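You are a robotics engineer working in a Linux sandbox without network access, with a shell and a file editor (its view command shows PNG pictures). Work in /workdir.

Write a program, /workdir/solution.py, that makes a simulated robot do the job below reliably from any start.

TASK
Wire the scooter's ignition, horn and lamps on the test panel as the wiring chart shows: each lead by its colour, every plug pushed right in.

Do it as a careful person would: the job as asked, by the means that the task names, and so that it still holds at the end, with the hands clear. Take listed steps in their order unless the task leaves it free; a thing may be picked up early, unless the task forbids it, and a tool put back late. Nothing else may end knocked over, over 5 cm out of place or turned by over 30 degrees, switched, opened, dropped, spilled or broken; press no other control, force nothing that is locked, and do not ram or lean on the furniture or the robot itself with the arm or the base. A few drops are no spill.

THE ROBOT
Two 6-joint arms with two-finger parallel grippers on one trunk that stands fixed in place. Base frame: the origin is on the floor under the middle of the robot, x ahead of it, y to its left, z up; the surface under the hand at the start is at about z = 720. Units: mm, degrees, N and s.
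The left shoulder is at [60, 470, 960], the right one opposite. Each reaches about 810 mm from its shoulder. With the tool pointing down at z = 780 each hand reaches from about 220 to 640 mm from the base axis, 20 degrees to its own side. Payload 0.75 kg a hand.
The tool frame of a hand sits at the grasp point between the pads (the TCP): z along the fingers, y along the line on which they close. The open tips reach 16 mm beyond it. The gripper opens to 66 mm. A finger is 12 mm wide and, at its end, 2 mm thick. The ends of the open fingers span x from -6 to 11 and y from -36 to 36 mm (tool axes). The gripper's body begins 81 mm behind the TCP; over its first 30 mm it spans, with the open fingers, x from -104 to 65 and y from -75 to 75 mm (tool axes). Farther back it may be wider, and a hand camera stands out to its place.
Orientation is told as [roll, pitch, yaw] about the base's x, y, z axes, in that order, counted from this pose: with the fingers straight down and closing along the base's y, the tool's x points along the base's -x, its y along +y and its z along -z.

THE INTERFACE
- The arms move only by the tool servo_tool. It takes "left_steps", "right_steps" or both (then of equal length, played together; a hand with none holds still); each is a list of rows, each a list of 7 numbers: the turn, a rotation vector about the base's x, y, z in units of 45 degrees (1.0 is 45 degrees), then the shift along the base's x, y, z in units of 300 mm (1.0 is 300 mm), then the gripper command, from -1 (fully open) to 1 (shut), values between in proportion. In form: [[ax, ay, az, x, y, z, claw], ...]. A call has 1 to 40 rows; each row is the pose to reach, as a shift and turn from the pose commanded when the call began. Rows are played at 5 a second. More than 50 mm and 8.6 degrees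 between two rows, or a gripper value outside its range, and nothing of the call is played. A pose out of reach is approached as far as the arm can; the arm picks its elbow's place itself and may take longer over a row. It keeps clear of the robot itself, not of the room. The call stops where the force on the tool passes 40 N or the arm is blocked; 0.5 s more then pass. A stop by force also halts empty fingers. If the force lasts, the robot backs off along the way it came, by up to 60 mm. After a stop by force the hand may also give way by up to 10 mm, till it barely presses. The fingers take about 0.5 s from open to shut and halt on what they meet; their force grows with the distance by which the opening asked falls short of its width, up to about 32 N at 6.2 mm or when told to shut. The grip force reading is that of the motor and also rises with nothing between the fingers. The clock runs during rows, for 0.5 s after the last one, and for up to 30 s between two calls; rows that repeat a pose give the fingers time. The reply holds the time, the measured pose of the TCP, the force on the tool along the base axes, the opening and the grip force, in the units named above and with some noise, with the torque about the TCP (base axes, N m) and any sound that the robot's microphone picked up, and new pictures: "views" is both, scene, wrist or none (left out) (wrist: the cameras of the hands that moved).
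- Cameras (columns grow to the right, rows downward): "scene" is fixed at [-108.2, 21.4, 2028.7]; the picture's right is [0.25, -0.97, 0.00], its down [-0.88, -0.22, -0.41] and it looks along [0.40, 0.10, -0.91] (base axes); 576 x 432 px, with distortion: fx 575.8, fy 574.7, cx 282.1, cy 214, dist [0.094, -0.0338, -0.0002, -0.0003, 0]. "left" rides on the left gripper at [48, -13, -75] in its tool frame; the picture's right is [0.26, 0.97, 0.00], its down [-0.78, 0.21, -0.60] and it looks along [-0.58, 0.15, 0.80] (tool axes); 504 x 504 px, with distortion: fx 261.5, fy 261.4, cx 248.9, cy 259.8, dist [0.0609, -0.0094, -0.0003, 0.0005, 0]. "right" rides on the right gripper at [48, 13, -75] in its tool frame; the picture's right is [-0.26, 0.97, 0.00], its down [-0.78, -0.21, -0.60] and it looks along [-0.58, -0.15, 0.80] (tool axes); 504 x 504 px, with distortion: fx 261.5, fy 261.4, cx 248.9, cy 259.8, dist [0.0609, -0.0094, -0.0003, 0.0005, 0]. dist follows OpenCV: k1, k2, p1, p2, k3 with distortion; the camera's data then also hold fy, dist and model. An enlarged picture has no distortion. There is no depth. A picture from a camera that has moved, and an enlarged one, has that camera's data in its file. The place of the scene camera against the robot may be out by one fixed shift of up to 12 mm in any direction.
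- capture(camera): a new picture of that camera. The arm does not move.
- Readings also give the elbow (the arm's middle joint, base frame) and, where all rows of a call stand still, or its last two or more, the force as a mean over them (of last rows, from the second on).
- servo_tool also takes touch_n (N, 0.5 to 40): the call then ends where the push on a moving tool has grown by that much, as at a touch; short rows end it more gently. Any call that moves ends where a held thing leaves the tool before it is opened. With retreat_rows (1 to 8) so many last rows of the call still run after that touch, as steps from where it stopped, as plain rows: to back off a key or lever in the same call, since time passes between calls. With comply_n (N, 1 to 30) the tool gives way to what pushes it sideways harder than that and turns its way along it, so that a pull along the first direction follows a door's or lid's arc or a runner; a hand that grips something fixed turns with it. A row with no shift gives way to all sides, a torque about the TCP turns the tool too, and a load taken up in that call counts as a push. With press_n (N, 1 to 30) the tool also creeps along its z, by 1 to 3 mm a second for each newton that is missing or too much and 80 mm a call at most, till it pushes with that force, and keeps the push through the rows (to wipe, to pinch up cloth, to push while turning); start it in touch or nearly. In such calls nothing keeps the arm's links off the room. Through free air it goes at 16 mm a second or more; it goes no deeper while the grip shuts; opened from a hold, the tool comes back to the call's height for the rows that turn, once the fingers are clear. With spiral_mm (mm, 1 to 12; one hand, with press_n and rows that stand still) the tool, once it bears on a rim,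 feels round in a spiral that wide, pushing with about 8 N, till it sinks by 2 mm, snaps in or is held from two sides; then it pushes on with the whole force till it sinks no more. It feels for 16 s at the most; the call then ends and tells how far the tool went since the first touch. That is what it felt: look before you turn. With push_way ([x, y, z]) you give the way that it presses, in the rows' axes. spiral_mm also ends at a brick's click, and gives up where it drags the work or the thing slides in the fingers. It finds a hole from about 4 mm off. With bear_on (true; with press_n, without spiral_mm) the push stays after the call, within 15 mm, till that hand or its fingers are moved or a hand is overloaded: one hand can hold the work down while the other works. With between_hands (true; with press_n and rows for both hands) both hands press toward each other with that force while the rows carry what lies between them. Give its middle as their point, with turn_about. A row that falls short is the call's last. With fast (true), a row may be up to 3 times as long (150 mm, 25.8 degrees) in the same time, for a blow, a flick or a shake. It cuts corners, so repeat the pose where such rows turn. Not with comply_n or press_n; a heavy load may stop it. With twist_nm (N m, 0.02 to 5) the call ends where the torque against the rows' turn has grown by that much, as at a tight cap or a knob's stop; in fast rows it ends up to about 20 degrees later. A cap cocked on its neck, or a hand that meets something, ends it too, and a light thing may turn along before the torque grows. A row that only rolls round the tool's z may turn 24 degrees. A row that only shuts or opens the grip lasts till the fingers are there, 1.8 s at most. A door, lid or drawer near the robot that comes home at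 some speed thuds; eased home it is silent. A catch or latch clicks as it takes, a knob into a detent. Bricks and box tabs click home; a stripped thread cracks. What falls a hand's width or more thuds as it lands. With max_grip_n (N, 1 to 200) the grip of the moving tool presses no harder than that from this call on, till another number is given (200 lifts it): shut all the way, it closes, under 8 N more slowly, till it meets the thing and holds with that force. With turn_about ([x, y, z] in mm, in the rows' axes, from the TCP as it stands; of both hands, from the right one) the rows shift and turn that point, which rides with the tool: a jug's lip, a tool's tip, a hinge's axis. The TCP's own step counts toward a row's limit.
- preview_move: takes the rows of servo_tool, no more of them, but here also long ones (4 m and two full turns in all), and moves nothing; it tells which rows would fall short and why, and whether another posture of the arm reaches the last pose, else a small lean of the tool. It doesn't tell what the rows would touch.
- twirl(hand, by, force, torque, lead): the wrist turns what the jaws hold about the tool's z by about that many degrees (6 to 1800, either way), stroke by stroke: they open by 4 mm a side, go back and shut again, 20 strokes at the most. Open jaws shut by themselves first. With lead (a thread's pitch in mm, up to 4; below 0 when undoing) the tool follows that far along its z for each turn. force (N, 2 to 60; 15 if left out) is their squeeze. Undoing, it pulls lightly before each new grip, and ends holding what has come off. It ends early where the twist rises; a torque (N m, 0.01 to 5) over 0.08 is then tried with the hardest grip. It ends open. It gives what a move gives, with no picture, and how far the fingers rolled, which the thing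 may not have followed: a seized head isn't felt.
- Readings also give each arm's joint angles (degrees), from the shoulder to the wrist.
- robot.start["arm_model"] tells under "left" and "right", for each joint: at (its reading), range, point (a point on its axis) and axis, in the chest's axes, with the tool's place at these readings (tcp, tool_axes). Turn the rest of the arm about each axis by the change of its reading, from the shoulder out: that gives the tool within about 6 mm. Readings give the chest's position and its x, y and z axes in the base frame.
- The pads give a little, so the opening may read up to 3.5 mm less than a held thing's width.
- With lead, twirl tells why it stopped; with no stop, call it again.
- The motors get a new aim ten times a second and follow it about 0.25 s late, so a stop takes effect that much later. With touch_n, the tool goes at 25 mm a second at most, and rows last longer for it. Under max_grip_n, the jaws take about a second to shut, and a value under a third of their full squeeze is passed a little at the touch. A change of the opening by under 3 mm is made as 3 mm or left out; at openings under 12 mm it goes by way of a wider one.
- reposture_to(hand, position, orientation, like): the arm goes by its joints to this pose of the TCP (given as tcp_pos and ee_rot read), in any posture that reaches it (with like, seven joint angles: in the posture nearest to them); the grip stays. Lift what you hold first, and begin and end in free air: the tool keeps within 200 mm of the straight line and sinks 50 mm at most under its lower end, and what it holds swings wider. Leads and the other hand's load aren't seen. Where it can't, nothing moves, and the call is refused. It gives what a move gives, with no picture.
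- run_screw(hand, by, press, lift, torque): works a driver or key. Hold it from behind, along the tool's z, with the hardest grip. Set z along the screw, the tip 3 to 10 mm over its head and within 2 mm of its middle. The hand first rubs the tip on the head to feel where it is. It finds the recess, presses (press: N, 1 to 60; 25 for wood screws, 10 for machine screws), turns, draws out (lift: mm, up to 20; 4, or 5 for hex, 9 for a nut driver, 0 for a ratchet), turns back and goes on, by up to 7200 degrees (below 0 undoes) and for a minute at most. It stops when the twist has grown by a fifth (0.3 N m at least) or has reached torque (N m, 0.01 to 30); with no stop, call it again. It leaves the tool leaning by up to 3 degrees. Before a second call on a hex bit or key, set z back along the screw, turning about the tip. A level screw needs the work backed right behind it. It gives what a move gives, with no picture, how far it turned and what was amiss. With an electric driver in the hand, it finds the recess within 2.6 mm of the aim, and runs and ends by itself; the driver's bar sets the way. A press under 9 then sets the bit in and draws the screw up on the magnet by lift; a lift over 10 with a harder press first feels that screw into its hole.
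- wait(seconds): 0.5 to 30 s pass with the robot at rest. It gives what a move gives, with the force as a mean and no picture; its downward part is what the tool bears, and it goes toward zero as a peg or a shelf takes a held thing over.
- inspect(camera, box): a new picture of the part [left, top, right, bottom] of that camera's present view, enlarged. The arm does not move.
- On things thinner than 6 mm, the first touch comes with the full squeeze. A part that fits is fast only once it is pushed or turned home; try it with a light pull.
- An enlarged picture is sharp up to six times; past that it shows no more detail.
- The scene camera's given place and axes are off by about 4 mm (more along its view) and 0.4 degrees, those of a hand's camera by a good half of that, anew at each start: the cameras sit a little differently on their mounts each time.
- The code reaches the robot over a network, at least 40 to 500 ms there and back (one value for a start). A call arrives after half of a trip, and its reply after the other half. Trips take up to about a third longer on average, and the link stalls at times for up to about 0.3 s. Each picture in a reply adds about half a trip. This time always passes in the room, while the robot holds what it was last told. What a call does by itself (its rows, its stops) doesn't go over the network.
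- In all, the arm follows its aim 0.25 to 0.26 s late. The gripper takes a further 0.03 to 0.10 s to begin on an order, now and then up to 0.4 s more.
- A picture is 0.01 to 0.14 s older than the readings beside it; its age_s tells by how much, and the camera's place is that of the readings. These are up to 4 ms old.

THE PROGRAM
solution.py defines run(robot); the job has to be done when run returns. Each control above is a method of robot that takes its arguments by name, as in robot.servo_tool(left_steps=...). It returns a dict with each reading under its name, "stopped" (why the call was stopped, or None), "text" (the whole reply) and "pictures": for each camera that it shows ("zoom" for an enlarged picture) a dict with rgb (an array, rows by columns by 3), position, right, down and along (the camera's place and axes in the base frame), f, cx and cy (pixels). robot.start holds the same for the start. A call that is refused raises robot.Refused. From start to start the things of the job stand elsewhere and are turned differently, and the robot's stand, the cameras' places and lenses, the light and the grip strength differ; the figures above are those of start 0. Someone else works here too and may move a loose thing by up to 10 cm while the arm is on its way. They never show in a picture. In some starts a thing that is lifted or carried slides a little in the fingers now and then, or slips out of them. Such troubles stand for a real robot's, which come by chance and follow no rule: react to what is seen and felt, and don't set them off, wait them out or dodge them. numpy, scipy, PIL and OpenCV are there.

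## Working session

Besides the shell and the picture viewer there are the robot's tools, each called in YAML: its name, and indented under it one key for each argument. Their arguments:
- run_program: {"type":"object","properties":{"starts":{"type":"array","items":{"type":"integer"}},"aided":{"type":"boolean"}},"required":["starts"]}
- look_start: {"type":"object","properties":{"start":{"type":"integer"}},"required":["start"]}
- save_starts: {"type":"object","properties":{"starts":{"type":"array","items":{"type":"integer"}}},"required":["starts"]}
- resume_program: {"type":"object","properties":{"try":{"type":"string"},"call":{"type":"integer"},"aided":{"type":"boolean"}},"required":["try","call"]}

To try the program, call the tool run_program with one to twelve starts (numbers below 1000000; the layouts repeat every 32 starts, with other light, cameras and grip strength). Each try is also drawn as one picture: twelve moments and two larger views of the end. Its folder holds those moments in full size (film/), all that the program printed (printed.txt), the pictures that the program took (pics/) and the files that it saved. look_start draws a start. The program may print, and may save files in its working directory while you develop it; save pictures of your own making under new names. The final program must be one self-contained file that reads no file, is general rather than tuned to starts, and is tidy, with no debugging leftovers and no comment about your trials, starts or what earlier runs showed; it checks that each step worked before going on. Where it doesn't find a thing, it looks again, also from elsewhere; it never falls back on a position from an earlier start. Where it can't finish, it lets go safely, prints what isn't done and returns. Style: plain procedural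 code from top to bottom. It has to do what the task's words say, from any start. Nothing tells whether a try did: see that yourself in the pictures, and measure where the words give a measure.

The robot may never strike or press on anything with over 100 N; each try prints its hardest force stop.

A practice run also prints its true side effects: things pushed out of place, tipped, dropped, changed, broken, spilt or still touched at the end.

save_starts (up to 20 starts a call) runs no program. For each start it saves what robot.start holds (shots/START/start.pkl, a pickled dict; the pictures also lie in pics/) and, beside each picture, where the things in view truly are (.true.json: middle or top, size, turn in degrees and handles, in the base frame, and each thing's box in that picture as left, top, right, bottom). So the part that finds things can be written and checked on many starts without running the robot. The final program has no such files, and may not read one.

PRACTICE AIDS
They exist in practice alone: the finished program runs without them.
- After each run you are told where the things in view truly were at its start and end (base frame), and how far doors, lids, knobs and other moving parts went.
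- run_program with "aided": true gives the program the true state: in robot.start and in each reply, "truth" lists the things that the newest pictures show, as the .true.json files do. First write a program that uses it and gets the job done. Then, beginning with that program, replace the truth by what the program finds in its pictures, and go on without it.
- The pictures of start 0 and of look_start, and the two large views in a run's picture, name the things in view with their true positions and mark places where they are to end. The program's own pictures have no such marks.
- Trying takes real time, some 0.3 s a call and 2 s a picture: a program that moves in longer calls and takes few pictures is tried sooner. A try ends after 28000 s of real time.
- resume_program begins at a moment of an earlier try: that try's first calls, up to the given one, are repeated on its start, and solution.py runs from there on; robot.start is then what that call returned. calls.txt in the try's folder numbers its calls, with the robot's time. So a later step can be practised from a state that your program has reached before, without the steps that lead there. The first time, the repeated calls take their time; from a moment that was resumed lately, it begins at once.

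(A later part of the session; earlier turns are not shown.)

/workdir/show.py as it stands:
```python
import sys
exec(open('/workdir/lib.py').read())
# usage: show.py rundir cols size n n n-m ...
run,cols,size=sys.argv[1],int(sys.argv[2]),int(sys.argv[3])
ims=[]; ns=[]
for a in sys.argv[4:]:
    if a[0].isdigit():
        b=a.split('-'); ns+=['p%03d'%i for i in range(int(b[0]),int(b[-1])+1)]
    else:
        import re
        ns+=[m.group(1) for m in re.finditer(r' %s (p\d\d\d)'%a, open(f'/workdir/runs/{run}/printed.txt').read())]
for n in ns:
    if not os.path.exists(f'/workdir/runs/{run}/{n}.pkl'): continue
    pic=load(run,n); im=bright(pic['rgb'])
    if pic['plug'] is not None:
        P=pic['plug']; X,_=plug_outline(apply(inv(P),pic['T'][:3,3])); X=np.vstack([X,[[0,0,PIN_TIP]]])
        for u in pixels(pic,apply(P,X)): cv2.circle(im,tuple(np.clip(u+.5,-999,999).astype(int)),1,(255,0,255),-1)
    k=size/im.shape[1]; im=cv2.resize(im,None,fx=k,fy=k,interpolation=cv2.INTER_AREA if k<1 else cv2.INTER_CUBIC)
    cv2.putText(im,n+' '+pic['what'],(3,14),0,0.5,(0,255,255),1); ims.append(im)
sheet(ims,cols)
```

```bash
cd /workdir && awk '$1>150 && $1<330' runs/045_start439/printed.txt | grep -v " plug " | cut -c1-200 | head -50; python3 show.py 045_start439 3 420 41-46; awk '$1>560 && $1<680' runs/045_start441/printed.txt | grep -v " plug " | cut -c1-200 | head -30
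```

```text
 155.2 l pushed  B 3 [0.1 -0.2 -5.1] 7  4 [-0.1 -0.3 -7.8] 11  9 [-0.1 -0.2 -7.9] 20  13 [-0.1 -0.3 -8.2] 22  | 3 174 25 q 8 38 120 -71 71 151 g 12.8
 156.2 l held p044 0.68 0.69 False [1.9 0.1 12.4] 61.32 | 3 174 26 q 8 38 120 -71 71 151 g 12.8
 159.3 l withdraw  32.00 | 4 187 38 q 10 36 120 -68 73 149 g 25.6
 173.9 l short  6.79 | -15 151 38 q -52 25 130 73 54 -149 g 25.6
 187.6 l pushed  B 12 [1.3 0.6 31.2] 18  17 [-1.3 -0.5 26.8] 16 * 25 [-0.9 -0.4 26.6] 25 * | -4 159 44 q -50 24 129 74 54 -150 g 6.5
 191.2 l short  -0.25 | -9 152 64 q -52 21 129 71 56 -147 g 26.6
 191.2 l withdraw  32.00 | -9 152 64 q -52 21 129 71 56 -147 g 26.6
 193.3 l scene p047 | -31 138 82 q -56 17 129 65 60 -144 g 26.6
 200.9 l overlook p048 [110.7 253.0 -28.1] 0 | 75 256 148 q -7 7 111 -1 49 -1 g 66.0
 200.9 l options  ((13.64, left)) | 75 256 148 q -7 7 111 -1 49 -1 g 66.0
 200.9 l grasp  13.64 (32, 75, 0, 0) [113.4 225.0 -28.1] 19.55 | 75 256 148 q -7 7 111 -1 49 -1 g 66.0
 214.5 l down  [0.0 -0.4 0.2 -2.8 0.6 0.8] | 107 222 -19 q -15 34 107 17 30 131 g 31.9
 217.5 l held p052 0.90 1.11 True [4.2 0.1 11.3] 76.22 | 109 224 10 q -15 30 107 16 34 132 g 12.8
 217.5 l rest  12.49 ([-150.0 40.0 -28.5], -156.06) | 109 224 10 q -15 30 107 16 34 132 g 12.8
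 225.5 l held p053 0.88 0.57 True [4.1 0.2 11.4] 75.67 | -138 43 8 q -46 23 121 -19 46 -56 g 12.8
 238.4 l panel p054 38 [0.0 -0.0 -0.4 387.6 159.6 768.3] | -110 53 143 q -48 3 116 -1 63 1 g 65.7
 240.7 l overlook p055 [-151.0 40.3 -29.6] 39 | -146 33 151 q -56 1 117 1 63 -2 g 65.7
 240.7 l options  ((3.53, left)) | -146 33 151 q -56 1 117 1 63 -2 g 65.7
 240.7 l grasp  3.53 (32, 56, 0, 0) [-145.7 39.8 -26.3] -138.23 | -146 33 151 q -56 1 117 1 63 -2 g 65.7
 254.2 l down  [-0.2 0.1 -0.1 -0.4 -1.7 0.0] | -140 43 -17 q -40 27 126 -39 39 -50 g 31.6
 257.2 l held p059 0.80 2.34 True [3.0 0.1 13.0] 56.32 | -139 43 14 q -40 21 126 -36 43 -54 g 12.8
 257.2 l insertion  1.80 25 | -139 43 14 q -40 21 126 -36 43 -54 g 12.8
 262.1 l held p060 0.77 0.06 True [2.9 0.1 13.2] 56.99 | -6 59 57 q -62 30 117 73 61 -142 g 12.8
 263.6 l over p061 7 | -8 59 45 q -62 32 117 75 61 -146 g 12.8
 263.6 l held p062 0.78 0.05 True [2.9 0.1 13.2] 56.85 | -8 59 45 q -62 32 117 75 61 -146 g 12.8
 268.0 l enter  [0.0 0.3 5.6] [-0.5 0.6 3.8] [-0.1 0.5 -1.1] [-0.1 -0.2 -1.7] | -8 58 34 q -62 34 117 75 62 -146 g 12.8
 283.5 l pushed  B 3 [-0.0 -0.2 -4.9] 6  4 [0.0 -0.6 -8.0] 7  9 [-0.1 -0.6 -9.3] 14  13 [-0.1 -0.3 -9.9] 17  17 [-0.4 -0.3 -10.2] 17  20 [-0.5 -0.1 -10.3] 24  22 [-0.4 -0.1 -10.6] 24  | -8 56 25 q -63
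 284.7 l held p063 0.77 0.28 True [2.8 0.1 13.2] 56.85 | -8 56 25 q -63 37 115 75 63 -147 g 12.8
 287.4 l withdraw  32.00 | -18 47 42 q -65 35 115 73 65 -145 g 25.8
 294.1 l short  3.53 | -18 53 41 q -62 30 118 69 57 -141 g 25.8
 313.9 l pushed  B 12 [1.7 0.7 29.4] 14  17 [0.2 1.7 29.0] 17  22 [0.1 1.8 28.7] 23  25 [-0.0 1.6 27.6] 26  27 [0.3 1.9 25.4] 22 * 25 [0.2 1.9 25.5] 22 * | -3 62 43 q -59 29 119 72 54 -145 g 6.0
 317.6 l short  -0.23 | -10 58 63 q -60 26 119 70 55 -143 g 25.9
 317.6 l withdraw  32.00 | -10 58 63 q -60 26 119 70 55 -143 g 25.9
 319.9 l scene p066 | -33 48 84 q -64 22 120 66 59 -140 g 25.9
 327.3 l overlook p067 [19.9 253.0 -27.9] 7 | 29 250 153 q -9 7 109 0 66 -1 g 66.0
 327.3 l options  ((2.78, left), (3.07, left)) | 28 250 153 q -9 7 109 0 66 -1 g 66.0
 327.3 l grasp  3.07 (32, 50, 0, 0) [20.1 252.7 -28.2] -89.95 | 28 250 153 q -9 7 109 0 66 -1 g 66.0
 561.7 r short  1.80 | -21 -57 35 q 66 47 87 -91 40 117 g 25.8
 584.2 r pushed  B 12 [1.4 -0.4 29.4] 13  17 [0.5 -0.6 29.5] 18  22 [-0.3 -0.7 29.3] 24  25 [-0.4 -0.8 29.3] 26  27 [-0.3 -1.0 29.3] 30  28 [-0.3 -0.9 29.2] 31  28 [-0.2 -1.0 29.1] 31  | -6 -53 45 q 6
 587.8 r short  1.43 | -16 -55 64 q 66 44 89 -96 41 121 g 26.3
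 610.5 r pushed  B 12 [1.6 -0.8 28.9] 12  17 [0.7 -1.1 28.7] 17  22 [0.6 -1.4 28.6] 23  25 [0.6 -1.6 28.5] 29  27 [0.4 -1.7 28.5] 30  28 [0.4 -1.7 28.4] 30  28 [0.6 -1.5 28.4] 31  | -5 -53 44 q 65 48 
 614.1 r short  1.26 | -15 -55 63 q 66 45 89 -98 42 123 g 26.3
 636.3 r pushed  B 12 [0.8 -0.5 28.8] 12  17 [-0.5 -0.8 28.8] 18  22 [-0.6 -1.0 28.9] 23  25 [-0.7 -1.3 28.9] 29  27 [-0.6 -1.2 29.0] 29  28 [-0.6 -1.3 28.9] 31  28 [-0.6 -1.3 28.8] 32  | -7 -54 44 q 
 639.9 r short  1.66 | -17 -58 62 q 66 45 91 -102 43 128 g 26.6
 662.6 r pushed  B 12 [0.6 -0.5 28.9] 13  17 [-0.0 -1.0 28.9] 18  22 [-0.4 -1.5 28.8] 26  25 [-0.6 -1.5 28.8] 28  27 [-0.7 -1.5 28.8] 29  28 [-0.6 -1.6 28.7] 33  28 [-0.7 -1.6 28.7] 30  | -7 -55 43 q 
 666.2 r short  1.63 | -17 -59 60 q 66 45 93 -109 44 134 g 25.5
 666.2 r withdraw  32.00 | -17 -59 60 q 66 45 93 -109 44 134 g 25.5
 668.4 l scene p115 | -126 366 269 q -8 -20 115 -1 86 -10 g 25.8
 676.3 r overlook p116 [-145.0 20.0 -36.0] 27 | -160 -15 140 q 68 36 68 -3 63 -1 g 65.5
 676.3 l options  ((1.84, left)) | -126 367 269 q -8 -20 115 -1 86 -10 g 25.8
```

View /workdir/tmp/m.png

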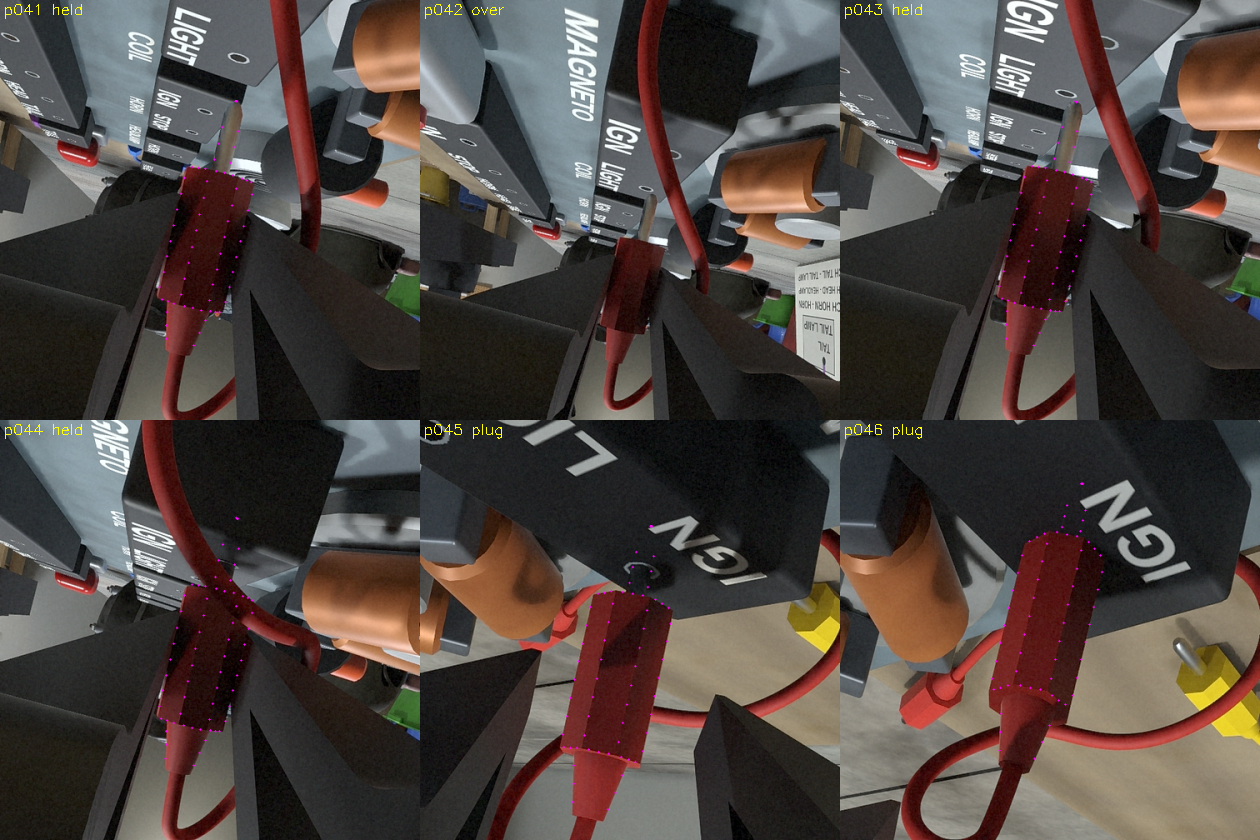

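```bash
cd /workdir && awk '$1>1020 && $1<1052' runs/045_start439/printed.txt | cut -c1-200; head -3 runs/045_start439/calls.txt | cut -c1-300; grep -nE " 10(2[5-9]|3[0-9]|4[0-3])\.[0-9] " runs/045_start439/calls.txt | cut -c1-260; awk '$1>1300 && $1<1335' runs/045_start444/printed.txt | cut -c1-200; grep -c SHORT runs/04[0145]*/printed.txt | grep -v ":0"
```

```text
1026.0 r overlook p168 [-138.0 -245.0 -36.0] 23 | -130 -233 150 q 64 20 90 1 68 5 g 65.7
1026.0 r plug p169 purple 0.79 0.44 [-157.3 -128.4 -45.8] [-0.37 -0.92 -0.14] | -130 -233 150 q 64 20 90 1 68 5 g 65.7
1033.1 r overlook p170 [-138.0 -245.0 -36.0] 8 | -145 -238 145 q 65 19 93 4 67 -55 g 65.7
1033.1 r plug p171 purple 0.99 0.82 [-158.3 -132.0 -29.1] [-0.35 -0.94 -0.01] | -145 -238 145 q 65 19 93 4 67 -55 g 65.7
1033.1 l options  ((20.90, right)) | -79 273 268 q -8 -19 114 0 87 -11 g 26.1
1033.1 r grasp  20.90 (24, 75, -12, 1.40) [-158.3 -132.0 -29.1] -110.76 | -145 -238 145 q 65 19 93 4 67 -55 g 65.7
1038.0 r SHORT  [-145.8 -129.9 22.2] | -147 -136 159 q 66 61 17 14 118 3 g 24.1
1040.8 r plug p172 purple 0.95 0.94 [-158.3 -133.0 -29.8] [-0.35 -0.94 0.00] | -148 -131 29 q 66 59 46 13 88 -1 g 24.1
1042.7 r plug p173 purple 0.85 0.87 [-158.3 -132.6 -29.1] [-0.35 -0.93 -0.02] | -153 -133 -12 q 67 64 45 13 86 -1 g 24.1
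1046.3 r down  [-0.20 -0.15 0.05 0.01 0.90 0.99] | -155 -129 -18 q 67 63 47 14 83 -2 g 24.1
1049.3 r held p174 0.79 1.84 True [1.4 0.1 12.8] 75.05 | -156 -126 12 q 67 61 45 13 87 -1 g 12.6
1049.3 r rest  7.77 ([-90.0 -245.0 -28.5], -81.56) | -156 -126 12 q 67 61 45 13 87 -1 g 12.6
1 0.1 s inspect
2 2.4 s servo_tool
3 2.5 s inspect
633:633 1026.0 s servo_tool
634:634 1026.1 s inspect
635:635 1026.7 s inspect
636:636 1033.1 s servo_tool
637:637 1033.2 s inspect
638:638 1033.6 s inspect
639:639 1038.0 s servo_tool
640:640 1040.8 s servo_tool
641:641 1041.0 s inspect
642:642 1042.7 s servo_tool
643:643 1042.8 s inspect
1301.3 l overlook p196 [-151.9 -39.6 -28.6] 29 | -145 -47 148 q -56 36 64 -2 81 0 g 65.5
1301.3 l plug p197 blue 1.00 0.85 [-152.4 -40.0 -27.4] [-0.77 0.64 -0.08] | -145 -47 148 q -56 36 64 -2 81 0 g 65.5
1301.3 l options  ((9.14, left)) | -145 -47 148 q -56 36 64 -2 81 0 g 65.5
1301.3 l grasp  9.14 (32, 90, 0, 0) [-152.4 -40.0 -27.4] 140.22 | -145 -47 148 q -56 36 64 -2 81 0 g 65.5
1306.0 l plug p198 blue 0.99 0.88 [-152.6 -40.2 -28.4] [-0.76 0.64 -0.09] | -156 -39 26 q -57 39 83 1 54 -20 g 31.6
1308.1 l plug p199 blue 0.98 0.85 [-152.8 -40.1 -28.1] [-0.76 0.64 -0.09] | -153 -39 -8 q -57 43 83 1 50 -20 g 31.6
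1311.3 l down  [0.02 -0.04 0.10 -0.74 0.41 -0.16] | -152 -40 -17 q -57 44 82 1 49 -20 g 31.6
1314.5 l held p200 0.74 1.02 True [1.1 0.1 12.0] 90.32 | -152 -40 11 q -57 41 82 1 53 -20 g 12.8
1314.5 l rest  19.02 ([-150.0 -120.0 -28.5], 157.46) | -152 -40 11 q -57 41 82 1 53 -20 g 12.8
1318.0 l held p201 0.69 0.75 True [-0.2 0.4 13.9] 87.55 | -148 -121 4 q -61 61 44 0 75 -40 g 12.8
1326.4 l SHORT  [-113.2 52.7 144.0] | -147 -126 154 q -60 61 15 -1 103 -39 g 25.8
1331.7 l panel p202 35 [0.0 0.0 -0.1 488.9 78.4 767.6] | -116 54 137 q -46 24 86 -2 72 -1 g 65.8
runs/041_start128/printed.txt:1
runs/044_start169/printed.txt:4
runs/044_start175/printed.txt:3
runs/045_start439/printed.txt:1
runs/045_start443/printed.txt:4
runs/045_start444/printed.txt:1
```

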